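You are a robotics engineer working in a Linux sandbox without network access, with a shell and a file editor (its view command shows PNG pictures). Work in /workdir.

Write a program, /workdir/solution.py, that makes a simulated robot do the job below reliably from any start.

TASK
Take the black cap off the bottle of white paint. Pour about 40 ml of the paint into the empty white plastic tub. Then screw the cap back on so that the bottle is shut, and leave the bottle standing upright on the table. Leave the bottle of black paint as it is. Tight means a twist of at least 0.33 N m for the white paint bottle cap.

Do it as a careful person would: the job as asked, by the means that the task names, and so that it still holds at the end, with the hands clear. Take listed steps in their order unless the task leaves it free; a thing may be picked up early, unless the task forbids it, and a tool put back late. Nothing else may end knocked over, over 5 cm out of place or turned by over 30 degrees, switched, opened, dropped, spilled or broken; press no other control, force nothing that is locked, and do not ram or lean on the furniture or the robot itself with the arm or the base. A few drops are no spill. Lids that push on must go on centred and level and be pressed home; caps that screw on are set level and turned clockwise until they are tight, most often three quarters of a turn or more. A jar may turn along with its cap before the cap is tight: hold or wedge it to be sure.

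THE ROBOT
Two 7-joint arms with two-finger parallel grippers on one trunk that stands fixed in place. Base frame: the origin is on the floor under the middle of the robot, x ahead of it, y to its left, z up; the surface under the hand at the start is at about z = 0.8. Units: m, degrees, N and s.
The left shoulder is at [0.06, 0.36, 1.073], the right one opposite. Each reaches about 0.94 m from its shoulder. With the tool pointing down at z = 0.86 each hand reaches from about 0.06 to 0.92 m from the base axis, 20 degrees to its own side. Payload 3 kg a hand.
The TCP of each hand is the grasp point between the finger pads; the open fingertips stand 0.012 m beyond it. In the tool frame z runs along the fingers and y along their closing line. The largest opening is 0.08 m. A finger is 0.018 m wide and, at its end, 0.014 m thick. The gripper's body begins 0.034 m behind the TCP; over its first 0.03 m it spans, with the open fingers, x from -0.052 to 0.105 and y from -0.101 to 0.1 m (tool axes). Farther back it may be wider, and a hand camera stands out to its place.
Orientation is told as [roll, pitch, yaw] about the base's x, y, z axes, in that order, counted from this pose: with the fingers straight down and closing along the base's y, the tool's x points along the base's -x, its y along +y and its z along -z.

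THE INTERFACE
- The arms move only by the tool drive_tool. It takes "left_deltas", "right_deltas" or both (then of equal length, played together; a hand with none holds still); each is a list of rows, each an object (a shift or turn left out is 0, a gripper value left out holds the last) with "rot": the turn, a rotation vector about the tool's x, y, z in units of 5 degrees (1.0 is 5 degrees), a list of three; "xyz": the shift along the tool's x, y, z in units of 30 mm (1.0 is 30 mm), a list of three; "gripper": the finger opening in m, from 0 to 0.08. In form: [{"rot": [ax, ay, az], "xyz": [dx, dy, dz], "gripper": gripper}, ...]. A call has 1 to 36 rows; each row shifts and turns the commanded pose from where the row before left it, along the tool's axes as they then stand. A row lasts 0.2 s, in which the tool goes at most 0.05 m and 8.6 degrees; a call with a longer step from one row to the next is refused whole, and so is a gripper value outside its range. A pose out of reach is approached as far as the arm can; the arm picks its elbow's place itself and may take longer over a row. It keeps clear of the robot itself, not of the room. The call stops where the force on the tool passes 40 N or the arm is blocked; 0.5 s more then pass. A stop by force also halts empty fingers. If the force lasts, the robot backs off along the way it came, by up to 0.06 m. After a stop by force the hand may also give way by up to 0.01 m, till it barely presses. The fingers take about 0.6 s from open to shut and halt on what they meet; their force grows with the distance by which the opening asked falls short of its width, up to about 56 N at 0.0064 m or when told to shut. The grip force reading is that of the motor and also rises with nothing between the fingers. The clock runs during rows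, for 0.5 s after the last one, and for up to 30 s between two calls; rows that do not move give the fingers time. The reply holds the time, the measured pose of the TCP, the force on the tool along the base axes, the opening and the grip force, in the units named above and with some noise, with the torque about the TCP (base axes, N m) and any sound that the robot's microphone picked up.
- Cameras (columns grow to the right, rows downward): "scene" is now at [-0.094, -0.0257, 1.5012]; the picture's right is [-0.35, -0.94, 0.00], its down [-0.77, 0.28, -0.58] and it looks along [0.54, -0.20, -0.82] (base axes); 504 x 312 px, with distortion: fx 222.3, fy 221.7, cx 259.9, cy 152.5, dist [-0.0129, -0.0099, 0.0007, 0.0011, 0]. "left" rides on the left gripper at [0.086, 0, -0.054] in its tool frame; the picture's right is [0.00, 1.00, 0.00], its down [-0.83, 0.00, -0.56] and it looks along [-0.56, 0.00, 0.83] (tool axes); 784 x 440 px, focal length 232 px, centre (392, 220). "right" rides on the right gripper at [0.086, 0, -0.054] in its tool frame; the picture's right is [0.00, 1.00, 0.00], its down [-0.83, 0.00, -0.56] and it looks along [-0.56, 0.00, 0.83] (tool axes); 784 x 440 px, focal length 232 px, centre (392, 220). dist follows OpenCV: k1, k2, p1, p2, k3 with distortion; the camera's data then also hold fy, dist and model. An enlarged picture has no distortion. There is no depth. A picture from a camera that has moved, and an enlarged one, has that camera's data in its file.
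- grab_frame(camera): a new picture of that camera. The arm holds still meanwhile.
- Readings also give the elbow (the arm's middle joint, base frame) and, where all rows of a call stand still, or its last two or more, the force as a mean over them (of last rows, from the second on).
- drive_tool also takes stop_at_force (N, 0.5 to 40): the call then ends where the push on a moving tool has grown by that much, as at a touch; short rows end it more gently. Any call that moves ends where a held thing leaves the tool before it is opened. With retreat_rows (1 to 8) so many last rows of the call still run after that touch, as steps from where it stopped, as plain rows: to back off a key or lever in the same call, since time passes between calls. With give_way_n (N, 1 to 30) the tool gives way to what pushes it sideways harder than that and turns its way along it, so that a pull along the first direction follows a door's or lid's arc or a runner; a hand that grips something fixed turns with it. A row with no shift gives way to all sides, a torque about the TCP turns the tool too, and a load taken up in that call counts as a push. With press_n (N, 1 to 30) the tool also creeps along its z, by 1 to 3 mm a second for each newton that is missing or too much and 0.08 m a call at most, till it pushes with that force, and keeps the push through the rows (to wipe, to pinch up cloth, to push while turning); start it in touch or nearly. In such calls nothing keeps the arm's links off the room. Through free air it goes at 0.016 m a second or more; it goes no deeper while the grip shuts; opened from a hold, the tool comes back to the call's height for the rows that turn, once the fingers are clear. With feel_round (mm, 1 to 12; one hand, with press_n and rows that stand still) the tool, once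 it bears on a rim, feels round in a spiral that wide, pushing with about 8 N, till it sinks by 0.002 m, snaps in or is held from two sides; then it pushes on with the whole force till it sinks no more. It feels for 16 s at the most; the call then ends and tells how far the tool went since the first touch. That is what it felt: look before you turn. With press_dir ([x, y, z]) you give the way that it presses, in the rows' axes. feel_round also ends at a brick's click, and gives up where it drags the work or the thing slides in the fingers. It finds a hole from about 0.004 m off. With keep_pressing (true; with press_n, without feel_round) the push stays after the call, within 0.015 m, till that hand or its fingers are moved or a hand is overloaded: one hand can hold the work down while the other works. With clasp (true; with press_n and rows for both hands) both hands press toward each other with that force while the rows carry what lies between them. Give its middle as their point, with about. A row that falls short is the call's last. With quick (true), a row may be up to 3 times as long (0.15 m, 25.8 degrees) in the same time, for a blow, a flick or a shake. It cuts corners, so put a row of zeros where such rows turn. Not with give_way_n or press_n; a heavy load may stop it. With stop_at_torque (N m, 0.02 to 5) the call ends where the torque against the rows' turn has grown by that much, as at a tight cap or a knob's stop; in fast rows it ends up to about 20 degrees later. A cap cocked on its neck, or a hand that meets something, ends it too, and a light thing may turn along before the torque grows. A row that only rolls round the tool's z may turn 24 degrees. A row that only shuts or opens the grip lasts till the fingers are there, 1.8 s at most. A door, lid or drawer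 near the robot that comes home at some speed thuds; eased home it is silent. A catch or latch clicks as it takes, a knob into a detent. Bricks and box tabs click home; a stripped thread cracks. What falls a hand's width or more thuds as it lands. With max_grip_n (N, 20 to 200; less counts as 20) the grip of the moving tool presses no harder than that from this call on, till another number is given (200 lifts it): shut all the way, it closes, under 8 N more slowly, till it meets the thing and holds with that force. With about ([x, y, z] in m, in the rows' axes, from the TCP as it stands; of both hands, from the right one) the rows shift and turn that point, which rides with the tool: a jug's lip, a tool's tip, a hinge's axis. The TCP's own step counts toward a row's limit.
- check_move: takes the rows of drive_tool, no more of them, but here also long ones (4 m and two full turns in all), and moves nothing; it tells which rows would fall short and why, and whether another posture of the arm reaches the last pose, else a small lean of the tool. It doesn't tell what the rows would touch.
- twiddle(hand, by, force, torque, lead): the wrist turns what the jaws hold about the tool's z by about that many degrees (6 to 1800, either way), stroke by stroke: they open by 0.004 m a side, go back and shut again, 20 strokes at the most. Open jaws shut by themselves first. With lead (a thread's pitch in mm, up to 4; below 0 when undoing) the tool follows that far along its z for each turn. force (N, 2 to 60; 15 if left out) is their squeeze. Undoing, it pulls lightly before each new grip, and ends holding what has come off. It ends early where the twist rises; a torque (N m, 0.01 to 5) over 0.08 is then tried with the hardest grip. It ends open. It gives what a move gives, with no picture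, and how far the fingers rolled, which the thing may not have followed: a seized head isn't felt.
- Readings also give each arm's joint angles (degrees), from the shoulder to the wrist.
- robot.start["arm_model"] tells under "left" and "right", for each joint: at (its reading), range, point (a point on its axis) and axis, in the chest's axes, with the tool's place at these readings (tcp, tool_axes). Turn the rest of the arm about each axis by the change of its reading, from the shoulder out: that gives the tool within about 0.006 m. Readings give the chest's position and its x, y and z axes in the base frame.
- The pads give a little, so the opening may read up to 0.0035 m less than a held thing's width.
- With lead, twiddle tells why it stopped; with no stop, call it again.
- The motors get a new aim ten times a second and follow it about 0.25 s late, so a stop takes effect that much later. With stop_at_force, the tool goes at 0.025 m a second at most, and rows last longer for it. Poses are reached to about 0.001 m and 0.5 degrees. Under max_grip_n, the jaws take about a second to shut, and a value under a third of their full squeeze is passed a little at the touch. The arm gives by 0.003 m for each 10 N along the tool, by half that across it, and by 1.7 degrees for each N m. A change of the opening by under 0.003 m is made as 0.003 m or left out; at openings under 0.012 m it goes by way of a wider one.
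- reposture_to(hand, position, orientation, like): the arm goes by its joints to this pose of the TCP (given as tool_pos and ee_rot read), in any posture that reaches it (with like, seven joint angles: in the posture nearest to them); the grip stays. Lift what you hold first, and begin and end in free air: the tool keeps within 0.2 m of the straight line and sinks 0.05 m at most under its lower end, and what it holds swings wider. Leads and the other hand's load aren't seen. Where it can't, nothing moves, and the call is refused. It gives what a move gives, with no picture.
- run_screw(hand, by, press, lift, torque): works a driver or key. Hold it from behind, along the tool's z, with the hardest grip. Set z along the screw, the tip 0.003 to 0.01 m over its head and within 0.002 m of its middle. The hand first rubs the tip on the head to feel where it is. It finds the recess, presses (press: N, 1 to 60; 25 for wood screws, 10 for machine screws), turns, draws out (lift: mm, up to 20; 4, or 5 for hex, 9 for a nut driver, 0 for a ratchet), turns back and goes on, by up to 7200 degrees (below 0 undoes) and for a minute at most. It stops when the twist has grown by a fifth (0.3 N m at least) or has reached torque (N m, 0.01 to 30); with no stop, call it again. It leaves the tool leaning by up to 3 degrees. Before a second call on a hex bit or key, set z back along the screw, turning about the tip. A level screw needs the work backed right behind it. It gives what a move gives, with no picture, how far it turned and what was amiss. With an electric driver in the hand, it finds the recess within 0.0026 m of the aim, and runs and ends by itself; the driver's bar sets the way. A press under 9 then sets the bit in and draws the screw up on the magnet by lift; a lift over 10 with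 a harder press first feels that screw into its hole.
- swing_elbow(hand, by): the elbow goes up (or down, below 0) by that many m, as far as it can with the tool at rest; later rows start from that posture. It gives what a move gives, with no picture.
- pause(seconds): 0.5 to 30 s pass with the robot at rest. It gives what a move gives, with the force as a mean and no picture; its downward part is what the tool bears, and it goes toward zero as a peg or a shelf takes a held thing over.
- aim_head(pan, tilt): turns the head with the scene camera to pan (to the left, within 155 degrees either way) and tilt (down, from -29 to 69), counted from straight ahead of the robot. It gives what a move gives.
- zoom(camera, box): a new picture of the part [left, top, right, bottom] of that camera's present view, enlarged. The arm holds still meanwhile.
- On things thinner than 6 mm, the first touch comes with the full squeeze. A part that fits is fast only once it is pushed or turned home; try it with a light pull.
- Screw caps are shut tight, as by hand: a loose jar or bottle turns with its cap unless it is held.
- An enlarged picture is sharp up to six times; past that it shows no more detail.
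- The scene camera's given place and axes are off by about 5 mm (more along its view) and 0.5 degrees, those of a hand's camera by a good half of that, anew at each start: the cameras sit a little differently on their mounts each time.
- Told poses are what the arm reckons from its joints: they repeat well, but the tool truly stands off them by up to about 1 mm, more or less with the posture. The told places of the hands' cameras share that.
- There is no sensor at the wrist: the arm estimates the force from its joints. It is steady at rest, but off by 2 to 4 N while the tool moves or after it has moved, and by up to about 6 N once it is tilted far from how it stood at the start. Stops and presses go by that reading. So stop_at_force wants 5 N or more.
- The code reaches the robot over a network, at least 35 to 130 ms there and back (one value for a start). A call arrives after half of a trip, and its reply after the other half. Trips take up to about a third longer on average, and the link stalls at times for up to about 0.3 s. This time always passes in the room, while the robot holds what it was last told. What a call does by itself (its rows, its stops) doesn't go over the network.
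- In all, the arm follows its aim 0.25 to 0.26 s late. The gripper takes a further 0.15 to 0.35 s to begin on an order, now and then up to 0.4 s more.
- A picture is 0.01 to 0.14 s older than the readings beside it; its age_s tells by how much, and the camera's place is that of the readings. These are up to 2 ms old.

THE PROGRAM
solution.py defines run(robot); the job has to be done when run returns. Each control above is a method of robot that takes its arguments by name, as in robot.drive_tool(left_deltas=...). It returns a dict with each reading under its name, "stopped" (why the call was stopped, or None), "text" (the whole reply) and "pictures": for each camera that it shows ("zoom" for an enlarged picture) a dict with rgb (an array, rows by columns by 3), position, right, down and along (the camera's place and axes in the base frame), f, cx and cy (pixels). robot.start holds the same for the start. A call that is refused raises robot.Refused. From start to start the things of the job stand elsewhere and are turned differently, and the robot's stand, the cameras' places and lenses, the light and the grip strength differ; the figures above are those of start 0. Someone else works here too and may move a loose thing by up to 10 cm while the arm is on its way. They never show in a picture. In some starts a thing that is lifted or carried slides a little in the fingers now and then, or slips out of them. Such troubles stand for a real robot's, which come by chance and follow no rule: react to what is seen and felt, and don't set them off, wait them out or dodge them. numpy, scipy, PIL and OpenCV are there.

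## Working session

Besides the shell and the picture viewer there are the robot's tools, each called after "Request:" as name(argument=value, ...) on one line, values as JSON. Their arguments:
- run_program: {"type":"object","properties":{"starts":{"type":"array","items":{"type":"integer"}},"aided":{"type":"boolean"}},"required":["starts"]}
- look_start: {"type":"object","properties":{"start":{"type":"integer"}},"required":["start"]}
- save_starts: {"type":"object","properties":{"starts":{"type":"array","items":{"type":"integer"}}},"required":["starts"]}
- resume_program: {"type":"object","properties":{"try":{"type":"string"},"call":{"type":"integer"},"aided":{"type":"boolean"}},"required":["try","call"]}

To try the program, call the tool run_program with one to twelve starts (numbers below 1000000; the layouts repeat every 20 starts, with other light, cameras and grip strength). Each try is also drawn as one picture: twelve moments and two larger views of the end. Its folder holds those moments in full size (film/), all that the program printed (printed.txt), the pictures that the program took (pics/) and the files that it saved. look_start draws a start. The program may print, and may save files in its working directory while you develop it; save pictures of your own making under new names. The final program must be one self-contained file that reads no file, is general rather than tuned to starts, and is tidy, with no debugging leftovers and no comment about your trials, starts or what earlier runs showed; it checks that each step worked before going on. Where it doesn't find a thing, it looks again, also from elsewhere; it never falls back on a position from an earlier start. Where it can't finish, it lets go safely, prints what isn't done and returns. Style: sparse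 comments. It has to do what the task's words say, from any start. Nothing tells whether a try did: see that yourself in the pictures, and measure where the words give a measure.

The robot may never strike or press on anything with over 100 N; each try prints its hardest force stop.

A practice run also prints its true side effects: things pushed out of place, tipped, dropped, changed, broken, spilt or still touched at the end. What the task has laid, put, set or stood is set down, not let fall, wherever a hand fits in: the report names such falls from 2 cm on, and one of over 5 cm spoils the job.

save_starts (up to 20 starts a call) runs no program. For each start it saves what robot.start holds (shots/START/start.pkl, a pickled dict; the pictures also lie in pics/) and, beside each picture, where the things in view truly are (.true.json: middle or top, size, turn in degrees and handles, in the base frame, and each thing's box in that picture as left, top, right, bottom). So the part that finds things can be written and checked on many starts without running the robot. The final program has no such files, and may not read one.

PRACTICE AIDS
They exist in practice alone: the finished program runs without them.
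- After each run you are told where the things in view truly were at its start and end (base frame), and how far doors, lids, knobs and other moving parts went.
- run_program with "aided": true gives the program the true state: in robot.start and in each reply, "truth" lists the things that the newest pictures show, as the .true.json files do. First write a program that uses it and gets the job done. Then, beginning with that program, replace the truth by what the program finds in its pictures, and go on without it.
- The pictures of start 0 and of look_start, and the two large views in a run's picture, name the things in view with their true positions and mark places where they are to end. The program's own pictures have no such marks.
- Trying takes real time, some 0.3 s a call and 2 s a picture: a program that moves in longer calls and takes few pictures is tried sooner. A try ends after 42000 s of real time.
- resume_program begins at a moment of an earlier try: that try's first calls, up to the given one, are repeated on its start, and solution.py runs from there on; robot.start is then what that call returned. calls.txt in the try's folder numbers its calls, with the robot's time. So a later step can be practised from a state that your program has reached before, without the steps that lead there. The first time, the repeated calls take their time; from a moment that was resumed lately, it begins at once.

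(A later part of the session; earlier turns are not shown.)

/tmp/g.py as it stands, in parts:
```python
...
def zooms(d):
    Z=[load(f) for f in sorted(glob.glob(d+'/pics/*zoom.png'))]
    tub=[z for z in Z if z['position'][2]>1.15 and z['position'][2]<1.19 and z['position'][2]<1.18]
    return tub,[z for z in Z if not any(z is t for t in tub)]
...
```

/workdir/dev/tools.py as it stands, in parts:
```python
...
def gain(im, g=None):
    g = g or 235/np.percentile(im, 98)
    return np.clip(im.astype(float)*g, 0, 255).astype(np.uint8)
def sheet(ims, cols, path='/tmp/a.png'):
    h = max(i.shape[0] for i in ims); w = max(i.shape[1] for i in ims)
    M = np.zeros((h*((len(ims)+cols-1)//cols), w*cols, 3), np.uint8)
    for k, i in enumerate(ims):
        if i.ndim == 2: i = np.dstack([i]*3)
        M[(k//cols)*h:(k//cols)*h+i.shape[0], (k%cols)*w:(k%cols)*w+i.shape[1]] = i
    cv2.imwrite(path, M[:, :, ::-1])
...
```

```bash
cd /workdir; cat dev/c_body.py dev/d_plan.py dev/spy.py
```

```text
# Moving and looking

class Body:
    def __init__(self, robot):
        self.robot = robot
        self.now = dict(robot.start)
        self.arms = {hand: Arm(robot.start, hand) for hand in ('left', 'right')}

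    def do(self, control, **arguments):
        reply = getattr(self.robot, control)(**arguments)
        self.now.update(reply)
        return reply

    def pose(self, hand):
        return np.array(self.now[hand + '_tool_pos']), from_rpy(self.now[hand + '_ee_rot'])

    def joints(self, hand):
        return np.array(self.now[hand + '_joint angles'])

    def width(self, hand):
        return self.now[hand + '_gripper_width']

    def drive(self, hand, rows, **options):
        for first in range(0, len(rows), 36):
            if self.do('drive_tool', **{hand + '_deltas': rows[first:first + 36]}, **options)['stopped']:
                break
        return self.now['stopped']

    def follow(self, hand, poses, speed=0.2, spin=35.0, **options):
        """Drive through the poses, easing in and out; speed in m/s, spin in degrees/s."""
        knots = [self.pose(hand)] + list(poses)
        twists = [rotvec(a[1].T @ b[1]) for a, b in zip(knots, knots[1:])]
        lasts = [max(np.linalg.norm(b[0] - a[0]) / speed, np.degrees(np.linalg.norm(w)) / spin, 1e-6)
                 for a, b, w in zip(knots, knots[1:], twists)]
        ends = np.cumsum(lasts)
        count = int(np.ceil(ends[-1] / 0.2))
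        shares = np.ones(count) if count < 2 else np.r_[0.3, 0.7, np.ones(count - 2), 0.7, 0.3]
        rows, (p, R) = [], knots[0]
        for t in np.cumsum(shares) / shares.sum() * ends[-1]:
            k = min(int(np.searchsorted(ends, t)), len(lasts) - 1)
            part = 1 - (ends[k] - t) / lasts[k]
            next_p = knots[k][0] + part * (knots[k + 1][0] - knots[k][0])
            next_R = knots[k][1] @ Rotation.from_rotvec(part * twists[k]).as_matrix()
            rows.append({'xyz': (R.T @ (next_p - p) / 0.03).tolist(),
                         'rot': (np.degrees(rotvec(R.T @ next_R)) / 5).tolist()})
            p, R = next_p, next_R
        return self.drive(hand, rows, **options)

    def off_by(self, hand, p, R):
        here, turned = self.pose(hand)
        return np.linalg.norm(here - p), np.degrees(np.linalg.norm(rotvec(turned.T @ R)))

    def move(self, hand, p=None, R=None, via=(), exact=False, **options):
        here, turned = self.pose(hand)
        p, R = here if p is None else np.asarray(p, float), turned if R is None else R
        via = [(np.asarray(point, float), R) for point in via]
        limit = (0.0006, 0.3) if exact else (0.004, 2.0)
        for _ in range(3):
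            stopped = self.follow(hand, via + [(p, R)], **options)
            shift, twist = self.off_by(hand, p, R)
            if stopped or (shift < limit[0] and twist < limit[1]):
                break
            via = []
        if shift > 0.006 or twist > 3:
            raise GiveUp(f'the {hand} hand did not get where it should ({stopped})')

    def reposture(self, hand, p, R, like):
        q = self.arms[hand].solve(p, R, like)
        try:
            self.do('reposture_to', hand=hand, position=np.asarray(p).tolist(), orientation=to_rpy(R),
                    like=np.asarray(like if q is None else q, float).tolist())
        except self.robot.Refused:
            pass
        shift, twist = self.off_by(hand, p, R)
        if shift > 0.004 or twist > 2:
            self.move(hand, p, R)

    def grip(self, hand, opening, force=200):
        self.drive(hand, [{'gripper': opening}], max_grip_n=force)
        return self.width(hand)

    def look(self, camera):
        return self.do('grab_frame', camera=camera)['pictures'][camera]

    def zoom(self, point, radius):
        """Enlarged picture from the left hand of a sphere around the point."""
        lens = self.robot.start['pictures']['left']
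        height, width = lens['rgb'].shape[:2]
        p, R = self.pose('left')
        carried = R @ from_rpy(self.robot.start['left_ee_rot']).T
        view = dict(lens, position=p + R @ CAMERA_IN_TOOL, **{k: carried @ lens[k] for k in ('right', 'down', 'along')})
        ray = unit(point - view['position'])
        around = np.array([view['right'], -view['right'], view['down'], -view['down']])
        pixels = project(view, point + radius * unit(around - np.outer(around @ ray, ray)))
        middle, half = (pixels.min(0) + pixels.max(0)) / 2, np.maximum(np.ptp(pixels, axis=0) / 2, height / 12)
        low = np.clip(middle - half, 0, [width - 30, height - 30])
        high = np.clip(middle + half, low + 30, [width, height])
        return self.do('zoom', camera='left', box=[int(v) for v in np.r_[low, high]])['pictures']['zoom']

    def yaw(self):
        """The left hand's turn about the vertical, unwrapped to the range of its wrist."""
        x = self.pose('left')[1][:, 0]
        return (np.degrees(np.arctan2(-x[1], -x[0])) + 265) % 360 - 265

    def spin(self, degrees, step=20.0, lead=0.0, **options):
        """Roll the left hand, anticlockwise from above, rising by the lead for each turn."""
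        count = max(1, int(np.ceil(abs(degrees) / step)))
        row = {'rot': [0, 0, -degrees / count / 5], 'xyz': [0, 0, -degrees / count / 360 * lead / 0.03]}
        return self.drive('left', [row] * count, **options)

    def hover(self, p, yaw, **options):
        """Left hand straight down at p."""
        if abs(yaw - self.yaw()) > 100:
            if self.off_by('left', self.pose('left')[0], downward(self.yaw()))[1] > 3:
                self.move('left', R=downward(self.yaw()))
            self.spin(yaw - self.yaw())
        self.move('left', p, downward(yaw), **options)


# Planning the pour

RIGHT_SIDEWAYS = [16, 3, 6, 136, 107, 76, -141]
LIP_IN_TOOL = np.array([BODY_GRIP_H - MOUTH_H, 0.0, NECK_R])


def held_ml(tilt):
    """What the open bottle keeps at this tilt from upright."""
    h = np.arange(0.0015, MOUTH_H, 0.001)
    r = np.interp(h, [0.112, 0.120, 0.128, 0.137], [0.025, 0.0235, 0.019, 0.0118])
    cut = np.clip((r[-1] - (MOUTH_H - h) / np.tan(np.radians(tilt))) / r, -1, 1)
    return float(np.sum(r * r * (np.arccos(cut) - cut * np.sqrt(1 - cut * cut))) * 1e3)


def pouring_hull():
    """Points on the bottle and on the hand that holds it, in tool axes."""
    ring = bearing(np.arange(0, 360, 30))[:, [2, 0, 1]]
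    bottle = [[BODY_GRIP_H - h, 0, 0] + r * ring
              for h, r in [(h, BOTTLE_R) for h in np.arange(0, 0.121, 0.02)] + [(0.14, 0.017), (MOUTH_H, NECK_R)]]
    palm = [[x, y, z] for x in (-0.035, 0, 0.035) for y in np.linspace(-0.1, 0.1, 9) for z in (-0.034, -0.1)]
    camera = [[x, y, z] for x in (-0.052, 0.07, 0.105) for y in (-0.025, 0, 0.025) for z in (-0.034, -0.09)]
    fingers = [[x, y, 0.012] for x in (-0.01, 0.01) for y in (-0.045, 0.045)]
    wrist = [[0, 0, z] + 0.065 * bearing(np.arange(0, 360, 30)) for z in (-0.14, -0.2, -0.26)]
    return np.vstack(bottle + [palm, camera, fingers] + wrist)


def pouring_pose(tub, heading, tilt, obstacles):
    """Pose with the lip over the tub, as low as the things on the table allow."""
    R = side_grip(heading, tilt)
    lip = at_height(tub, 0.0) - 0.012 * bearing(heading)
    hull = lip + (pouring_hull() - LIP_IN_TOOL) @ R.T
    lift = TABLE + TUB_H + 0.018 - hull[:, 2].min()
    for place in obstacles:
        near = np.linalg.norm(hull[:, :2] - place[:2], axis=1) < BOTTLE_R + 0.03
        if near.any():
            lift = max(lift, TABLE + TOP_H + 0.018 - hull[near, 2].min())
    return lip + lift * UP - R @ LIP_IN_TOOL, R


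def plan_watch(arm, tub):
    """Pose and joints from which the left camera sees the floor and far wall of the tub."""
    shoulder = arm.points[0]
    azimuth = np.degrees(np.arctan2(tub[1] - shoulder[1], tub[0] - shoulder[0]))
    for back in (0.15, 0.17, 0.2):
        for lean in (25, 45):
            R = turn(bearing(azimuth - 90), lean) @ turn(UP, azimuth + 112) @ turn([0, 1, 0], 15) @ DOWNWARD
            p = at_height(tub, TABLE + 0.37) - back * bearing(azimuth) - R @ CAMERA_IN_TOOL
            q = arm.solve(p, R, [30, 15, 0, 105, 35, 35, 90], margin=8)
            if q is not None and q[3] > 32:
                return p, R, q
    raise GiveUp('the tub is out of reach')


def plan_heading(arms, tub, obstacles, watcher):
    """The way that the bottle's mouth points: a low pour within reach and clear of the other arm."""
    other, best = arms['left'].spheres(watcher), None
    for heading in (90, 75, 105, 60, 120, 45, 30):
        q, cost = RIGHT_SIDEWAYS, abs(heading - 85) * 2e-4
        for tilt in (35, 60, 80, 95):
            p, R = pouring_pose(tub, heading, tilt, obstacles)
            q = arms['right'].solve(p, R, q, margin=8)
            if q is None:
                break
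            cost += 2 * max(0.0, 0.05 - gap_between(arms['right'].spheres(q), other))
            cost += p[2] if tilt == 80 else 0.0
        else:
            if best is None or cost < best[0]:
                best = cost, heading
    if best is None:
        raise GiveUp('no way to pour into the tub')
    return best[1]




np.set_printoptions(suppress=True)
LOG = open('log.txt', 'w')
def _say(*a):
    LOG.write(' '.join(map(str, a))+'\n'); LOG.flush()
def _thing(rep, name):
    for t in rep.get('truth', []):
        if t['name'] == name: return t
def _state(b):
    r = b.now; out = []
    for n, h in (('white paint bottle', 'right'), ('white paint bottle', 'left'), ('white paint bottle cap', 'left')):
        t = _thing(r, n)
        if t and b.width(h) < 0.056 and not (n[-1]=='e' and h=='left' and b.width('right')<0.06):
            p, R = b.pose(h); out.append('%s/%s %s t%s y%d' % (n[-3:], h[0], np.round(R.T@(t['centre']-p)*1000).astype(int), t['tilt'], t['yaw']))
    return ' '.join(map(str, ['t', r['time_s'], 'w', b.width('left'), b.width('right'), *out, 'L', np.round(b.pose('left')[0]*1000, 1), 'yaw %.0f' % b.yaw(), 'F', r['left_contact_force'], 'Tz', r['left_torque'][2], r['right_torque'][2], (r.get('stopped') or '')[:60]]))
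def _fmt(v):
    if isinstance(v, np.ndarray): return str(np.round(v*1000, 1)) if v.size <= 3 else '<>'
    if isinstance(v, (list, tuple)): return '(' + ' '.join(_fmt(x) for x in v[:4]) + ')'
    if isinstance(v, dict): return '{}'
    if isinstance(v, float): return '%.4g' % v
    if callable(v): return getattr(v, '__name__', '')
    return str(v)[:40]
_J = []
def _wrap(name):
    f = getattr(Job, name)
    def g(self, *a, **k):
        _J[:] = [self]
        try: r = f(self, *a, **k)
        except Exception as e:
            _say(name, 'RAISED', repr(e), _state(self)); raise
        _say(name, _fmt(a), '->', _fmt(r), '|', _state(self)); return r
    setattr(Job, name, g)
for _n in ('pick_up take_by_cap carry_to_station tighten hand_over comes_off uncap pour dose recap screw_home stand put_back grip locate_ring').split(): _wrap(_n)
def _wrapf(name):
    f = globals()[name]
    def g(*a, **k):
        r = f(*a, **k); _say('  ', name, _fmt(a), '->', _fmt(r)); return r
    globals()[name] = g
for _n in ('search', 'fit_ring', 'plan_heading'): _wrapf(_n)
_do = Body.do
_last = {}
def _do2(self, control, **k):
    r = _do(self, control, **k); _last['n'] = _last.get('n', 0)+1
    snd = [l for l in r['text'].split('\n') if 'sound' in l.lower() or 'heard' in l.lower()]
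    if r.get('stopped') or snd or 'feel_round' in k or 'press_n' in k or (len(k.get('left_deltas', [])) == 1 and k['left_deltas'][0].get('rot', [1]) == [0, 0, 0.8]):
        _say('   call', _last['n'], control, [x for x in k if 'deltas' not in x], _state(self), snd or '')
    for t in r.get('truth', []):
        n = t['name']; c = np.array(t['centre'])
        if 'cup' in n: continue
        if n in _last and np.linalg.norm(c-_last[n]) > 0.004 and not (n.startswith('white paint bottle') and (self.holder or self.width('left') < 0.05)):
            _say('   MOVED', n, _last[n], c, 'call', _last['n'], 't', self.now['time_s'])
        if n not in _last and ('paint bottle' in n or 'tub' in n): _say('   truth', n, c)
        _last[n] = c
    return r
Body.do = _do2
_fit_rim = fit_rim
def fit_rim(*a):
    r = _fit_rim(*a); _last['rim'] = r; _last['pic'] = a[0]; return r
_read = Gauge.read
def _read2(self, picture, rim):
    r = _read(self, picture, rim); j = _J[0]; tilt = np.degrees(np.arccos(-j.pose('right')[1][2, 0]))
    _say('   measure call', _last['n'], 'ml %.1f' % r, 'tilt %.1f' % tilt, 'model %.0f' % held_ml(tilt), 'rim', _fmt(_last['rim']), 'floor', round(self.floor_h*1000, 1), _state(j).split(' L ')[0])
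    return r
Gauge.read = _read2
```

```bash
cd /workdir; cat dev/e_job.py
```

```text
# The job

ASIDE = np.array([0.5, 0.2, 1.33])
VIEWS = [(ASIDE, (0, 7, 0)), ((0.62, 0.08, 1.25), (-10, 15, 0)),
         ((0.48, -0.05, 1.27), (-15, 7, 0)), ((0.42, 0.1, 1.22), (0, 0, 0))]
LEFT_AREA, RIGHT_AREA = ((0.24, -0.3), (0.82, 0.44)), ((0.28, -0.62), (0.9, 0.2))
CARRY_YAW, SHUT_YAW, OPEN_YAW = -180, -230, 70


class Job(Body):
    def __init__(self, robot):
        super().__init__(robot)
        self.home = self.tub = self.ring = self.gauge = None
        self.obstacles = []
        self.parallax = self.poured = 0.0
        self.holder, self.is_open = None, False

    def holds(self, hand):
        return self.width(hand) > (0.02 if hand == 'left' else 0.04)

    def survey(self, attempt):
        """Pictures of the table from several places, shifted on each new attempt."""
        shift = 0.04 * bearing(120 * attempt) if attempt else 0
        self.hover(ASIDE + shift, 0)
        pictures = []
        for p, rpy in VIEWS:
            self.move('left', np.array(p) + shift, from_rpy(rpy))
            pictures.append(self.look('left'))
        return pictures

    def spot_ring(self, guess, reach):
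        ring, contrast = fit_ring(self.zoom(guess, RING_R + reach + 0.005), guess, reach)
        return ring if contrast > 0.52 else None

    def sight(self, guess, yaw):
        """The ring as it seems from two opposite sides, the last one at this yaw."""
        seen = []
        for side in (yaw + 180 if yaw < -90 else yaw - 180, yaw):
            self.hover(guess + (SIGHT_H - RING_H) * UP, side)
            seen.append(self.spot_ring(guess, 0.02))
            if seen[-1] is None:
                return None
        return seen

    def locate_ring(self, yaw):
        """The ring of the held bottle; its height follows from the parallax of the two views."""
        for _ in range(3):
            seen = self.sight(self.ring, yaw)
            if seen is not None:
                rise = 0.7 * ((seen[1] - seen[0]) @ bearing(yaw) - self.parallax)
                guess, self.ring = self.ring, np.mean(seen, axis=0) + rise * UP
                if np.linalg.norm(self.ring - guess) < 0.006:
                    return
        raise GiveUp('the neck of the bottle cannot be found')

    def over_ring(self, height):
        return self.ring + (height - RING_H) * UP

    def pick_up(self):
        self.move('right', (0.45, -0.35, 1.25))
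        self.reposture('right', PARKING, side_grip(90), [0, 5, -25, 135, 65, 105, -141])
        ruled_out = []
        for attempt in range(6):
            place = search(white_bottle_score, self.survey(attempt), LEFT_AREA, ruled_out[-2:])[0]
            self.grip('left', 0.08)
            self.move('left', at_height(place, 1.08), DOWNWARD)
            ring = self.spot_ring(at_height(place, TABLE + RING_H), 0.025)
            if ring is None:
                ruled_out.append(place)
            elif self.take_by_cap(ring) and self.carry_to_station():
                self.holder = 'left'
                return
            self.grip('left', 0.08)
            self.move('left', at_height(self.pose('left')[0], 1.17))
        raise GiveUp('the bottle of white paint could not be picked up')

    def take_by_cap(self, guess):
        seen = self.sight(guess, CARRY_YAW)
        if seen is None or apart(*seen) > 0.025:
            return False
        self.ring = self.home = np.mean(seen, axis=0)
        self.parallax = (seen[1] - seen[0]) @ bearing(CARRY_YAW)
        self.move('left', self.over_ring(CAP_GRIP_H), exact=True, speed=0.04)
        ring = self.spot_ring(seen[1], 0.012)
        return ring is not None and apart(ring, seen[1]) < 0.005 and 0.026 < self.grip('left', 0, 35) < 0.034

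    def carry_to_station(self):
        lifted = at_height(self.ring, 1.17)
        self.ring = STATION + (RING_H - BODY_GRIP_H) * UP
        for p, speed in ((lifted, 0.08), (self.over_ring(CAP_GRIP_H), 0.15)):
            self.follow('left', [(p, downward(CARRY_YAW))], speed=speed)
            if not self.holds('left'):
                print('The bottle slipped out of the hand.')
                return False
        return True

    def hand_over(self):
        self.hover(self.over_ring(CAP_GRIP_H), CARRY_YAW, exact=True)
        self.move('right', STATION - 0.12 * bearing(90), side_grip(90))
        self.move('right', STATION, side_grip(90), exact=True, speed=0.1)
        if not 0.044 < self.grip('right', 0, 45) < 0.057:
            raise GiveUp('the right hand got no hold of the bottle')
        self.grip('right', 0)
        self.holder = 'right'

    def comes_off(self):
        p, R = self.pose('left')
        if self.follow('left', [(p + 0.02 * UP, R)], speed=0.015, stop_at_force=10):
            self.move('left', p, R)
            return False
        return self.holds('left')

    def uncap(self):
        for _ in range(4):
            self.grip('left', 0.06)
            self.locate_ring(SHUT_YAW)
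            self.hover(self.over_ring(CAP_GRIP_H), SHUT_YAW, exact=True)
            if not 0.026 < self.grip('left', 0) < 0.034:
                continue
            self.is_open = True
            self.spin(50, 5, THREAD_LEAD)
            self.spin(OPEN_YAW - self.yaw(), 10, THREAD_LEAD)
            if self.comes_off():
                self.move('left', self.over_ring(SIGHT_H + 0.01))
                return
        raise GiveUp('the cap does not come off')

    def pour(self):
        for attempt in range(5):
            self.move('left', ASIDE)
            self.move('right', PARKING, side_grip(90))
            pictures = self.survey(attempt)
            tub, agreement = search(tub_score, pictures, RIGHT_AREA)
            if agreement < 0.5:
                continue
            black, agreement = search(black_bottle_score, pictures, RIGHT_AREA)
            self.tub, self.obstacles = tub, [black] if agreement > 0.6 else []
            *watch, joints = plan_watch(self.arms['left'], tub)
            heading = plan_heading(self.arms, tub, self.obstacles, joints)
            p, R = pouring_pose(tub, heading, 35, self.obstacles)
            self.move('left', ASIDE)
            self.move('right', at_height(p, 1.12), side_grip(heading))
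            try:
                self.move('right', p, R, speed=0.1, spin=20)
                self.move('left', *watch)
                found = search(tub_score, [self.look('left')], (tub[:2] - 0.12, tub[:2] + 0.12))[0]
                if apart(found, tub) < 0.018 and self.dose(heading, found):
                    return
            finally:
                self.move('left', ASIDE, DOWNWARD)
                self.move('right', at_height(p, 1.12), side_grip(heading), speed=0.1, spin=20)
        raise GiveUp('the tub cannot be found')

    def tip(self, heading, start, end):
        """Turn the bottle about its lip from one tilt to another."""
        count = max(2, int(np.ceil(abs(end - start) / 3)))
        poses = [pouring_pose(self.tub, heading, tilt, self.obstacles) for tilt in np.linspace(start, end, count + 1)]
        lips = [p + R @ LIP_IN_TOOL for p, R in poses]
        rows = [{'rot': [0, (end - start) / count / 5, 0], 'xyz': (R.T @ (b - a) / 0.03).tolist()}
                for (_, R), a, b in zip(poses, lips, lips[1:])]
        if self.drive('right', rows, about=LIP_IN_TOOL.tolist()):
            raise GiveUp('the bottle met something over the tub')
        return end

    def view_tub(self, place):
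        picture = self.zoom(at_height(place, TABLE + 0.06), 0.075)
        return picture, *fit_rim(picture, place, 0.008)

    def dose(self, heading, place):
        """Tilt in ever smaller steps, as the paint runs late; False if the tub is taken away."""
        tilt = self.tip(heading, 35, 50)
        picture, rim, clear = self.view_tub(place)
        self.gauge = self.gauge or Gauge(picture, rim)
        deepest = None
        try:
            for _ in range(150):
                self.do('pause', seconds=2)
                picture, place, contrast = self.view_tub(rim)
                if contrast < 0.8 * clear or apart(place, rim) > 0.004:
                    return False
                before, self.poured = self.poured, self.gauge.read(picture, rim)
                coming = max(0.0, self.poured - before)
                if deepest is not None:
                    if self.poured > TARGET_ML - 3:
                        return True
                    tilt, deepest = self.tip(heading, tilt, deepest), None
                elif self.poured + 0.7 * coming > TARGET_ML - 2:
                    tilt, deepest = self.tip(heading, tilt, tilt - 6), tilt
                    self.do('pause', seconds=1)
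                elif tilt < 100 and self.holds('right'):
                    step = np.clip(0.3 * (TARGET_ML - self.poured - 2 * coming) - 2, 1.5, 8)
                    tilt = self.tip(heading, tilt, tilt + min(5.0, step / (held_ml(tilt) - held_ml(tilt + 1))))
                else:
                    break
            raise GiveUp('no more paint comes')
        finally:
            self.tip(heading, tilt, 35)

    def twist(self):
        """Clockwise twist on the bottle, as the resting right arm feels it."""
        return -self.now['right_torque'][2]

    def recap(self):
        self.move('left', ASIDE)
        self.move('right', STATION, side_grip(90), exact=True)
        for attempt in range(4):
            if not self.holds('left'):
                raise GiveUp('the cap slipped out of the hand')
            self.move('left', self.over_ring(SIGHT_H + 0.04), downward(self.yaw()))
            self.locate_ring(OPEN_YAW)
            self.hover(self.over_ring(CAP_GRIP_H + 0.02), OPEN_YAW, exact=True)
            rest = self.twist()
            self.follow('left', [(self.over_ring(CAP_GRIP_H - 0.004), downward(OPEN_YAW))], speed=0.008, stop_at_force=6)
            if attempt or self.pose('left')[0][2] > self.over_ring(CAP_GRIP_H + 0.009)[2]:
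                self.drive('left', [{}] * 5, press_n=8, feel_round=4)
            if self.screw_home(rest):
                self.is_open = False
                return
            self.spin(OPEN_YAW - self.yaw(), 10, THREAD_LEAD)
            if not self.comes_off():
                self.uncap()
        raise GiveUp('the cap does not go on')

    def tighten(self, rest):
        """Go on in small steps while the cap resists; gives the greatest twist felt."""
        twists = []
        while len(twists) < 14 and self.yaw() > SHUT_YAW - 12:
            self.spin(-4, 4, THREAD_LEAD)
            twists.append(self.twist() - rest)
            if twists[-1] > 0.75 or sum(t > 0.45 for t in twists) > 5 or (len(twists) > 4 and max(twists) < 0.15):
                break
        return max(twists, default=0.0)

    def screw_home(self, rest):
        """True if the cap gets tight after a proper turn; a cocked one jams early."""
        turned = 0.0
        for _ in range(6):
            start = self.yaw()
            self.spin(SHUT_YAW - start, 5, THREAD_LEAD, press_n=5, stop_at_torque=0.5)
            twist = self.tighten(rest)
            turned += start - self.yaw()
            if twist > 0.5:
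                return turned > 150
            if self.yaw() < SHUT_YAW + 20:
                if self.comes_off():
                    return False
                self.grip('left', 0.05)
                self.hover(self.pose('left')[0], -60, exact=True)
                self.grip('left', 0)
        return False

    def free_place(self, clear_of, distance):
        """The place nearest to where the bottle stood that keeps the distance from these others."""
        places = self.home + grid((-0.2, -0.2), (0.101, 0.201), 0.01).reshape(-1, 3)
        return min(places, key=lambda p: apart(p, self.home) + 10 * sum(max(0, distance - apart(p, o)) for o in clear_of))

    def stand(self, place, height):
        """Lower what the left hand holds till it stands, let go and rise."""
        self.hover(at_height(place, 1.17), CARRY_YAW, speed=0.15)
        self.move('left', at_height(place, TABLE + height + 0.02), speed=0.12)
        self.follow('left', [(at_height(place, TABLE + height - 0.008), downward(CARRY_YAW))], speed=0.01, stop_at_force=7)
        self.grip('left', 0.06)
        self.move('left', at_height(place, TABLE + SIGHT_H), speed=0.08)

    def put_back(self):
        others = self.obstacles + ([] if self.tub is None else [self.tub])
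        place = self.free_place(others, TUB_R + BOTTLE_R + 0.012)
        if self.holder == 'right':
            if self.is_open and self.holds('left'):
                self.move('left', self.over_ring(SIGHT_H + 0.02))
                self.stand(self.free_place(others + [place], 0.17), TOP_H - CAP_GRIP_H + 0.008)
                self.hover(ASIDE, CARRY_YAW)
                self.move('right', STATION, side_grip(90), exact=True)
                self.hover(self.over_ring(SIGHT_H), CARRY_YAW)
            self.grip('left', 0.06)
            self.locate_ring(CARRY_YAW)
            self.hover(self.over_ring(CAP_GRIP_H), CARRY_YAW, exact=True)
            if not 0.02 < self.grip('left', 0, 35) < 0.034:
                raise GiveUp('the left hand got no hold of the bottle')
        self.grip('right', 0.08)
        if apart(self.pose('right')[0], PARKING) > 0.01:
            self.move('right', PARKING, side_grip(90), via=[STATION - 0.12 * bearing(90)])
        self.stand(place, CAP_GRIP_H)
        self.holder = None
        stands = self.spot_ring(at_height(place, TABLE + RING_H), 0.02) is not None
        self.move('left', at_height(place, 1.15))
        if not stands:
            raise GiveUp('the bottle does not stand where it was put')


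def run(robot):
    job = Job(robot)

    def attempt(task, *steps):
        try:
            for step in steps:
                step()
        except (GiveUp, robot.Refused) as trouble:
            print(f'Not done: {task} ({trouble}).')

    attempt('opening the bottle and pouring', job.pick_up, job.hand_over, job.uncap, job.pour)
    if job.is_open:
        attempt('shutting the bottle', job.recap)
    if job.holder:
        attempt('standing the bottle on the table', job.put_back)
    print(f'Poured about {job.poured:.0f} ml.')
```

```bash
cd /workdir; cat dev/tools.py /tmp/g.py /tmp/h.py dev/truth.py; ls runs/019_start111; ls runs/019_start111/pics | head -80; grep -E "measure|MOVED|search|truth" runs/019_start111/log.txt | cut -c1-220
```

```text
import json, glob, pickle, os, sys
import numpy as np, cv2
def load(png):
    d = json.load(open(png[:-4]+'.json'))
    p = {k: (np.array(v, float) if isinstance(v, list) else v) for k, v in d.items()}
    p['rgb'] = cv2.imread(png)[:, :, ::-1].copy()
    return p
def gain(im, g=None):
    g = g or 235/np.percentile(im, 98)
    return np.clip(im.astype(float)*g, 0, 255).astype(np.uint8)
def sheet(ims, cols, path='/tmp/a.png'):
    h = max(i.shape[0] for i in ims); w = max(i.shape[1] for i in ims)
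    M = np.zeros((h*((len(ims)+cols-1)//cols), w*cols, 3), np.uint8)
    for k, i in enumerate(ims):
        if i.ndim == 2: i = np.dstack([i]*3)
        M[(k//cols)*h:(k//cols)*h+i.shape[0], (k%cols)*w:(k%cols)*w+i.shape[1]] = i
    cv2.imwrite(path, M[:, :, ::-1])
np.set_printoptions(precision=4, suppress=True, linewidth=170)
import sys,re; sys.path.insert(0,'dev')
from tools import *
for f in ('a_geom','b_vis'): exec(open(f'dev/{f}.py').read())
def zooms(d):
    Z=[load(f) for f in sorted(glob.glob(d+'/pics/*zoom.png'))]
    tub=[z for z in Z if z['position'][2]>1.15 and z['position'][2]<1.19 and z['position'][2]<1.18]
    return tub,[z for z in Z if not any(z is t for t in tub)]
if __name__=='__main__':
    ims=[]
    for d in sys.argv[1:]:
        T,R=zooms(d)
        for z in (T[1],T[len(T)*2//3],T[-1],R[-3],R[-2],R[3]):
            im=gain(z['rgb']); s=440/im.shape[0]; im=cv2.resize(im,None,fx=s,fy=s); w=im.shape[1]
            ims.append(im[:,max(0,w//2-220):w//2+220])
    sheet(ims,3)
import sys; sys.path.insert(0,'/tmp')
from g import *
T,R=zooms(sys.argv[1]); ims=[]
for z in T[int(sys.argv[2]):]:
    im=gain(z['rgb']); ims.append(cv2.resize(im,None,fx=0.5,fy=0.5,interpolation=cv2.INTER_AREA))
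print(T[1]['rgb'].shape); sheet(ims,4)
import glob, json, numpy as np
def layout(s):
    tr = {}
    for f in glob.glob(f'/workdir/shots/{s%20}/pics/*.true.json'):
        d = json.load(open(f)); d = d['things'] if isinstance(d, dict) and 'things' in d else d
        for t in d: tr[t['name']] = np.array(t['centre'])
    return tr
calls.txt
film
film.png
log.txt
pics
printed.txt
solution.py
000_left.json
000_left.png
000_right.json
000_right.png
000_scene.json
000_scene.png
006_left.json
006_left.png
009_left.json
009_left.png
011_left.json
011_left.png
013_left.json
013_left.png
017_zoom.json
017_zoom.png
019_zoom.json
019_zoom.png
023_zoom.json
023_zoom.png
027_zoom.json
027_zoom.png
045_zoom.json
045_zoom.png
049_zoom.json
049_zoom.png
066_left.json
066_left.png
068_left.json
068_left.png
071_left.json
071_left.png
073_left.json
073_left.png
080_left.json
080_left.png
082_zoom.json
082_zoom.png
084_zoom.json
084_zoom.png
088_zoom.json
088_zoom.png
092_zoom.json
092_zoom.png
095_zoom.json
095_zoom.png
099_zoom.json
099_zoom.png
102_zoom.json
102_zoom.png
106_zoom.json
106_zoom.png
109_zoom.json
109_zoom.png
113_zoom.json
113_zoom.png
116_zoom.json
116_zoom.png
120_zoom.json
120_zoom.png
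123_zoom.json
123_zoom.png
127_zoom.json
127_zoom.png
130_zoom.json
130_zoom.png
133_zoom.json
133_zoom.png
137_zoom.json
137_zoom.png
140_zoom.json
140_zoom.png
144_zoom.json
144_zoom.png
147_zoom.json
147_zoom.png
151_zoom.json
151_zoom.png
154_zoom.json
154_zoom.png
   truth white paint bottle [0.448 0.015 0.878]
   truth used mixing tub [ 0.533 -0.326  0.854]
   truth black paint bottle [ 0.527 -0.546  0.878]
   truth white paint bottle cap [0.448 0.015 0.951]
   truth black paint bottle cap [ 0.527 -0.546  0.951]
   search (white_bottle_score ({} {} {} {}) ((0.24 -0.3) (0.82 0.44)) ()) -> ([448.  12.   0.] 0.8989)
   search (tub_score ({} {} {} {}) ((0.28 -0.62) (0.9 0.2))) -> ([ 536. -328.    0.] 0.968)
   search (black_bottle_score ({} {} {} {}) ((0.28 -0.62) (0.9 0.2))) -> ([ 528. -548.    0.] 0.4227)
   search (tub_score ({}) ([ 416. -448.] [ 656. -208.])) -> ([ 532. -328.    0.] 0.978)
   MOVED black paint bottle cap [ 0.527 -0.543  0.952] [ 0.526 -0.547  0.952] call 66 t 98.7
   measure call 68 ml 0.0 tilt 49.9 model 251 rim ([ 533.4 -326.   908. ] 0.8484) floor 9.6 t 101.6 w 0.0294 0.0493 tle/r [-17   0   1] t50 y-177 cap/l [0 1 5] t33 y109
   measure call 71 ml 0.0 tilt 54.9 model 247 rim ([ 533.3 -326.   908. ] 0.8448) floor 9.6 t 105.5 w 0.0294 0.0493 tle/r [-17   0   0] t55 y-178 cap/l [0 1 5] t33 y109
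   measure call 74 ml 0.0 tilt 59.8 model 241 rim ([ 533.4 -325.9  908. ] 0.844) floor 9.6 t 109.4 w 0.0294 0.0493 tle/r [-18   0   0] t60 y-178 cap/l [0 1 5] t33 y109
   measure call 77 ml 0.0 tilt 65.0 model 231 rim ([ 533.4 -326.   908. ] 0.848) floor 9.6 t 113.3 w 0.0294 0.0493 tle/r [-18   0   1] t65 y-178 cap/l [0 1 5] t33 y109
   measure call 80 ml 0.0 tilt 68.3 model 223 rim ([ 533.3 -325.9  908. ] 0.8433) floor 9.6 t 117.3 w 0.0294 0.0493 tle/r [-18   0   0] t68 y-179 cap/l [0 1 5] t33 y109
   measure call 83 ml 0.0 tilt 71.0 model 213 rim ([ 533.3 -325.9  908. ] 0.8444) floor 9.6 t 121.2 w 0.0294 0.0493 tle/r [-18   0   0] t71 y-179 cap/l [0 1 5] t33 y109
   measure call 86 ml 0.0 tilt 72.9 model 205 rim ([ 533.4 -326.   908. ] 0.8506) floor 9.6 t 125.0 w 0.0294 0.0493 tle/r [-18   0   1] t73 y-179 cap/l [0 1 5] t33 y109
   measure call 89 ml 0.0 tilt 74.0 model 199 rim ([ 533.4 -326.   908. ] 0.8461) floor 9.6 t 129.0 w 0.0294 0.0493 tle/r [-17   0   0] t74 y-179 cap/l [0 1 5] t33 y109
   measure call 92 ml 0.0 tilt 75.8 model 188 rim ([ 533.4 -326.   908. ] 0.8494) floor 9.6 t 132.9 w 0.0294 0.0493 tle/r [-18   0   0] t76 y-179 cap/l [0 1 5] t33 y109
   measure call 95 ml 0.0 tilt 76.7 model 181 rim ([ 533.3 -326.   908. ] 0.8354) floor 9.6 t 136.8 w 0.0294 0.0493 tle/r [-18   0   0] t77 y-179 cap/l [0 1 5] t33 y109
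   measure call 98 ml 0.0 tilt 77.7 model 172 rim ([ 533.3 -325.9  908. ] 0.8414) floor 9.6 t 140.7 w 0.0294 0.0493 tle/r [-18   0   0] t77 y-179 cap/l [0 1 5] t33 y109
   measure call 101 ml 0.0 tilt 78.6 model 164 rim ([ 533.3 -326.   908. ] 0.8421) floor 9.6 t 144.6 w 0.0294 0.0493 tle/r [-18   0   0] t78 y-180 cap/l [0 1 5] t33 y109
   measure call 104 ml 0.0 tilt 79.2 model 158 rim ([ 533.3 -326.   908. ] 0.844) floor 9.6 t 148.5 w 0.0294 0.0493 tle/r [-18   0   0] t79 y-180 cap/l [0 1 5] t33 y109
   measure call 107 ml 0.0 tilt 80.4 model 147 rim ([ 533.4 -325.9  908. ] 0.849) floor 9.6 t 152.4 w 0.0294 0.0493 tle/r [-18   0   0] t80 y-180 cap/l [0 1 5] t33 y109
   measure call 110 ml 0.0 tilt 80.8 model 143 rim ([ 533.3 -325.9  908. ] 0.8428) floor 9.6 t 156.3 w 0.0294 0.0493 tle/r [-18   0   0] t81 y-180 cap/l [0 1 5] t33 y109
   measure call 113 ml 0.0 tilt 81.5 model 136 rim ([ 533.4 -326.   908. ] 0.8459) floor 9.6 t 160.3 w 0.0294 0.0493 tle/r [-18   0   0] t81 y-180 cap/l [0 1 5] t33 y109
   measure call 116 ml 0.0 tilt 82.6 model 124 rim ([ 532.9 -326.6  908. ] 0.8468) floor 9.6 t 164.1 w 0.0294 0.0493 tle/r [-18   0   1] t82 y-179 cap/l [0 1 5] t33 y109
   measure call 119 ml 2.1 tilt 83.3 model 117 rim ([ 533.4 -325.9  908. ] 0.8467) floor 9.6 t 168.1 w 0.0294 0.0493 tle/r [-18   0   1] t83 y-179 cap/l [0 1 5] t33 y109
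   measure call 122 ml 3.3 tilt 83.8 model 112 rim ([ 533.3 -326.   908. ] 0.8367) floor 9.6 t 172.0 w 0.0294 0.0493 tle/r [-18   0   0] t84 y-179 cap/l [0 1 5] t33 y109
   measure call 125 ml 16.4 tilt 84.9 model 101 rim ([ 533.3 -326.   908. ] 0.8384) floor 9.6 t 175.9 w 0.0294 0.0493 tle/r [-18   0   0] t85 y-179 cap/l [0 1 5] t33 y109
   measure call 128 ml 18.7 tilt 84.9 model 101 rim ([ 532.8 -326.6  908. ] 0.8359) floor 9.6 t 179.8 w 0.0294 0.0493 tle/r [-18   0   0] t85 y-179 cap/l [0 1 5] t33 y109
   measure call 131 ml 20.6 tilt 85.4 model 96 rim ([ 533.3 -325.8  908. ] 0.8174) floor 9.6 t 183.9 w 0.0294 0.0493 tle/r [-18   0   0] t85 y-180 cap/l [0 1 5] t33 y109
   measure call 134 ml 22.0 tilt 85.4 model 96 rim ([ 533.3 -325.8  908. ] 0.8162) floor 9.6 t 187.8 w 0.0294 0.0493 tle/r [-18   0   0] t85 y-180 cap/l [0 1 5] t33 y109
   measure call 137 ml 22.0 tilt 85.8 model 92 rim ([ 533.3 -325.8  908. ] 0.8138) floor 9.6 t 191.7 w 0.0294 0.0493 tle/r [-18   0   0] t86 y-180 cap/l [0 1 5] t33 y109
   measure call 140 ml 22.0 tilt 86.3 model 87 rim ([ 533.3 -325.6  908. ] 0.8208) floor 9.6 t 195.6 w 0.0294 0.0493 tle/r [-17   0   1] t86 y-180 cap/l [0 1 5] t33 y109
   measure call 143 ml 22.0 tilt 86.3 model 87 rim ([ 533.3 -325.8  908. ] 0.8195) floor 9.6 t 199.5 w 0.0294 0.0493 tle/r [-17   0   1] t86 y-180 cap/l [0 1 5] t33 y109
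   measure call 146 ml 22.0 tilt 86.9 model 81 rim ([ 533.3 -325.7  908. ] 0.832) floor 9.6 t 203.4 w 0.0294 0.0493 tle/r [-17   0   1] t87 y-180 cap/l [0 1 5] t33 y109
   measure call 149 ml 22.0 tilt 86.9 model 81 rim ([ 532.6 -326.5  908. ] 0.8322) floor 9.6 t 207.4 w 0.0294 0.0493 tle/r [-17   0   1] t87 y-180 cap/l [0 1 5] t33 y109
   measure call 152 ml 22.0 tilt 87.6 model 74 rim ([ 533.  -325.8  908. ] 0.8418) floor 9.6 t 211.2 w 0.0294 0.0493 tle/r [-18   0   1] t87 y-180 cap/l [0 1 5] t33 y109
   measure call 155 ml 22.0 tilt 88.0 model 70 rim ([ 533.3 -325.7  908. ] 0.8474) floor 9.6 t 215.2 w 0.0294 0.0493 tle/r [-18   0   0] t88 y-180 cap/l [0 1 5] t33 y109
   measure call 158 ml 22.0 tilt 88.0 model 70 rim ([ 532.3 -326.2  908. ] 0.842) floor 9.6 t 219.1 w 0.0294 0.0493 tle/r [-18   0   1] t88 y-180 cap/l [0 1 5] t33 y109
   measure call 161 ml 22.0 tilt 88.6 model 64 rim ([ 532.5 -326.5  908. ] 0.8363) floor 9.6 t 223.0 w 0.0294 0.0493 tle/r [-18   0   1] t88 y-180 cap/l [0 1 5] t33 y109
   measure call 164 ml 22.0 tilt 88.9 model 62 rim ([ 533.  -325.8  908. ] 0.836) floor 9.6 t 226.9 w 0.0294 0.0493 tle/r [-18   0   0] t89 y-180 cap/l [0 1 5] t33 y109
   measure call 167 ml 26.5 tilt 89.4 model 57 rim ([ 532.4 -326.1  908. ] 0.8418) floor 9.6 t 230.9 w 0.0294 0.0493 tle/r [-18   0   0] t89 y-180 cap/l [0 1 5] t33 y109
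   measure call 170 ml 27.5 tilt 89.4 model 57 rim ([ 532.7 -326.2  908. ] 0.8323) floor 9.6 t 234.8 w 0.0294 0.0493 tle/r [-18   0   0] t89 y-180 cap/l [0 1 5] t33 y109
   measure call 173 ml 24.8 tilt 89.8 model 53 rim ([ 532.3 -326.1  908. ] 0.8471) floor 9.6 t 238.8 w 0.0294 0.0493 tle/r [-18   0   0] t90 y-180 cap/l [0 1 5] t33 y109
   measure call 176 ml 28.6 tilt 90.1 model 51 rim ([ 533.1 -325.6  908. ] 0.8329) floor 9.6 t 242.7 w 0.0294 0.0493 tle/r [-18   1   0] t90 y-180 cap/l [0 1 5] t33 y109
   measure call 179 ml 30.8 tilt 90.1 model 51 rim ([ 533.3 -325.7  908. ] 0.8406) floor 9.6 t 246.7 w 0.0294 0.049 tle/r [-18   1   0] t90 y-180 cap/l [0 1 5] t33 y109
   measure call 182 ml 22.0 tilt 90.5 model 47 rim ([ 532.5 -326.5  908. ] 0.8325) floor 9.6 t 250.7 w 0.0294 0.049 tle/r [-18   1   1] t90 y180 cap/l [0 1 5] t33 y109
   measure call 185 ml 22.0 tilt 90.5 model 47 rim ([ 533.1 -325.7  908. ] 0.8375) floor 9.6 t 254.8 w 0.0294 0.049 tle/r [-18   1   1] t90 y180 cap/l [0 1 5] t33 y109
   measure call 188 ml 22.0 tilt 91.2 model 41 rim ([ 533.  -325.7  908. ] 0.8318) floor 9.6 t 258.7 w 0.0294 0.049 tle/r [-18   1   0] t91 y180 cap/l [0 1 5] t33 y109
   measure call 191 ml 33.5 tilt 91.7 model 37 rim ([ 533.  -325.7  908. ] 0.829) floor 9.6 t 262.7 w 0.0294 0.049 tle/r [-17   1   0] t91 y180 cap/l [0 1 5] t33 y109
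   measure call 195 ml 22.0 tilt 85.7 model 93 rim ([ 533.1 -325.8  908. ] 0.8158) floor 9.6 t 268.4 w 0.0294 0.049 tle/r [-18   1   0] t85 y-180 cap/l [0 1 5] t33 y109
   measure call 198 ml 32.9 tilt 91.6 model 38 rim ([ 532.4 -326.2  908. ] 0.8311) floor 9.6 t 272.4 w 0.0294 0.049 tle/r [-18   0   1] t91 y180 cap/l [0 1 5] t33 y109
   measure call 202 ml 22.0 tilt 85.4 model 96 rim ([ 532.5 -326.3  908. ] 0.8228) floor 9.6 t 278.0 w 0.0294 0.049 tle/r [-17   0   1] t85 y-180 cap/l [0 1 5] t33 y109
   measure call 205 ml 28.6 tilt 91.5 model 38 rim ([ 533.1 -325.7  908. ] 0.8406) floor 9.6 t 281.9 w 0.0294 0.049 tle/r [-18   0   1] t91 y180 cap/l [0 1 5] t33 y109
   measure call 208 ml 23.8 tilt 91.5 model 38 rim ([ 533.1 -325.7  908. ] 0.8376) floor 9.6 t 285.9 w 0.0294 0.049 tle/r [-18   0   0] t91 y180 cap/l [0 1 5] t33 y109
   measure call 211 ml 23.2 tilt 92.0 model 34 rim ([ 533.3 -325.7  908. ] 0.8252) floor 9.6 t 289.9 w 0.0294 0.049 tle/r [-18   0   1] t92 y180 cap/l [0 1 5] t33 y109
   measure call 214 ml 24.8 tilt 92.7 model 29 rim ([ 533.  -325.7  908. ] 0.8279) floor 9.6 t 293.9 w 0.0294 0.049 tle/r [-18   0   0] t92 y180 cap/l [0 1 5] t33 y109
   measure call 217 ml 22.0 tilt 92.7 model 29 rim ([ 533.  -325.7  908. ] 0.832) floor 9.6 t 297.8 w 0.0294 0.049 tle/r [-18   0   0] t92 y180 cap/l [0 1 5] t33 y109
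   measure call 220 ml 22.0 tilt 93.1 model 26 rim ([ 533.4 -325.7  908. ] 0.8281) floor 9.6 t 301.8 w 0.0294 0.049 tle/r [-17   0   1] t93 y180 cap/l [0 1 5] t33 y109
   measure call 223 ml 22.0 tilt 93.8 model 21 rim ([ 533.  -325.7  908. ] 0.8182) floor 9.6 t 305.7 w 0.0294 0.049 tle/r [-17   0   0] t94 y180 cap/l [0 1 5] t33 y109
   measure call 226 ml 22.0 tilt 94.3 model 18 rim ([ 533.3 -325.7  908. ] 0.8197) floor 9.6 t 309.7 w 0.0294 0.049 tle/r [-17   0   0] t94 y180 cap/l [0 1 5] t33 y109
   measure call 229 ml 22.0 tilt 95.0 model 14 rim ([ 533.4 -325.6  908. ] 0.8184) floor 9.6 t 313.6 w 0.0294 0.049 tle/r [-18   0   1] t95 y180 cap/l [0 1 5] t33 y109
   measure call 232 ml 22.0 tilt 95.9 model 11 rim ([ 533.4 -325.7  908. ] 0.8158) floor 9.6 t 317.6 w 0.0294 0.049 tle/r [-18   0   0] t96 y180 cap/l [0 1 5] t33 y109
   measure call 235 ml 30.8 tilt 97.0 model 8 rim ([ 533.  -325.7  908. ] 0.8116) floor 9.6 t 321.6 w 0.0294 0.049 tle/r [-17   0   1] t97 y179 cap/l [0 1 5] t33 y109
   measure call 238 ml 53.5 tilt 97.7 model 6 rim ([ 532.3 -326.4  908. ] 0.8072) floor 9.6 t 325.5 w 0.0294 0.049 tle/r [-17   0   1] t98 y179 cap/l [0 1 5] t33 y109
   measure call 242 ml 36.2 tilt 91.9 model 35 rim ([ 533.1 -325.7  908. ] 0.828) floor 9.6 t 331.1 w 0.0294 0.049 tle/r [-18  -1   1] t92 y180 cap/l [0 1 5] t33 y109
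   measure call 245 ml 45.4 tilt 97.8 model 6 rim ([ 533.1 -325.7  908. ] 0.8041) floor 9.6 t 335.0 w 0.0294 0.049 tle/r [-17   0   0] t98 y179 cap/l [0 1 5] t33 y109
   measure call 249 ml 51.3 tilt 92.0 model 34 rim ([ 533.1 -325.7  908. ] 0.8278) floor 9.6 t 340.8 w 0.0294 0.049 tle/r [-18   1   1] t92 y180 cap/l [0 1 5] t33 y109
   MOVED black paint bottle [ 0.527 -0.546  0.878] [ 0.529 -0.538  0.879] call 250 t 345.5
   MOVED black paint bottle cap [ 0.527 -0.546  0.951] [ 0.53  -0.531  0.953] call 250 t 345.5
   MOVED black paint bottle [ 0.528 -0.538  0.879] [ 0.527 -0.546  0.878] call 252 t 352.7
   MOVED black paint bottle cap [ 0.53  -0.531  0.953] [ 0.527 -0.546  0.951] call 252 t 352.7
```

```bash
cd /workdir; cat runs/019_start111/printed.txt; tail -30 runs/019_start111/calls.txt | cut -c1-200; ls runs/019_start111/film; nproc
```

```text
Poured about 51 ml.
263 368.2 s drive_tool
264 368.3 s zoom
265 369.2 s drive_tool
266 370.0 s drive_tool
267 370.8 s drive_tool
268 374.8 s drive_tool
269 382.6 s drive_tool
270 387.4 s drive_tool
271 388.6 s drive_tool
272 389.4 s drive_tool
273 390.7 s drive_tool
274 392.1 s drive_tool
275 394.9 s drive_tool
276 395.7 s drive_tool
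277 395.8 s zoom
278 398.3 s drive_tool
279 399.1 s drive_tool
280 399.2 s zoom
281 400.1 s drive_tool
282 400.9 s drive_tool
283 402.9 s drive_tool
284 404.1 s drive_tool
285 407.3 s drive_tool
286 408.7 s drive_tool
287 411.5 s drive_tool
288 415.1 s drive_tool
289 416.3 s drive_tool
290 417.9 s drive_tool
291 418.0 s zoom
292 420.1 s drive_tool
00_0s.png
01_23s.png
02_46s.png
03_66s.png
04_89s.png
05_117s.png
06_149s.png
07_185s.png
08_231s.png
09_272s.png
10_341s.png
11_420s.png
2
```

```bash
cd /workdir; cat > /tmp/h2.py <<'E'
import sys; sys.path.insert(0,'/tmp')
from g import *
ims=[]
for d in sys.argv[1:]:
    T,R=zooms(d)
    for z in (T[1],T[-1]):
        im=gain(z['rgb']); ims.append(im)
    print(d,len(T),T[1]['rgb'].shape, T[1]['f'])
sheet(ims,2)
E
python3 /tmp/h2.py runs/019_start111 runs/019_start117 runs/019_start113
```

```text
runs/019_start111 61 (440, 784, 3) 886.5
runs/019_start117 33 (440, 784, 3) 902.1
runs/019_start113 37 (440, 784, 3) 894.2
```

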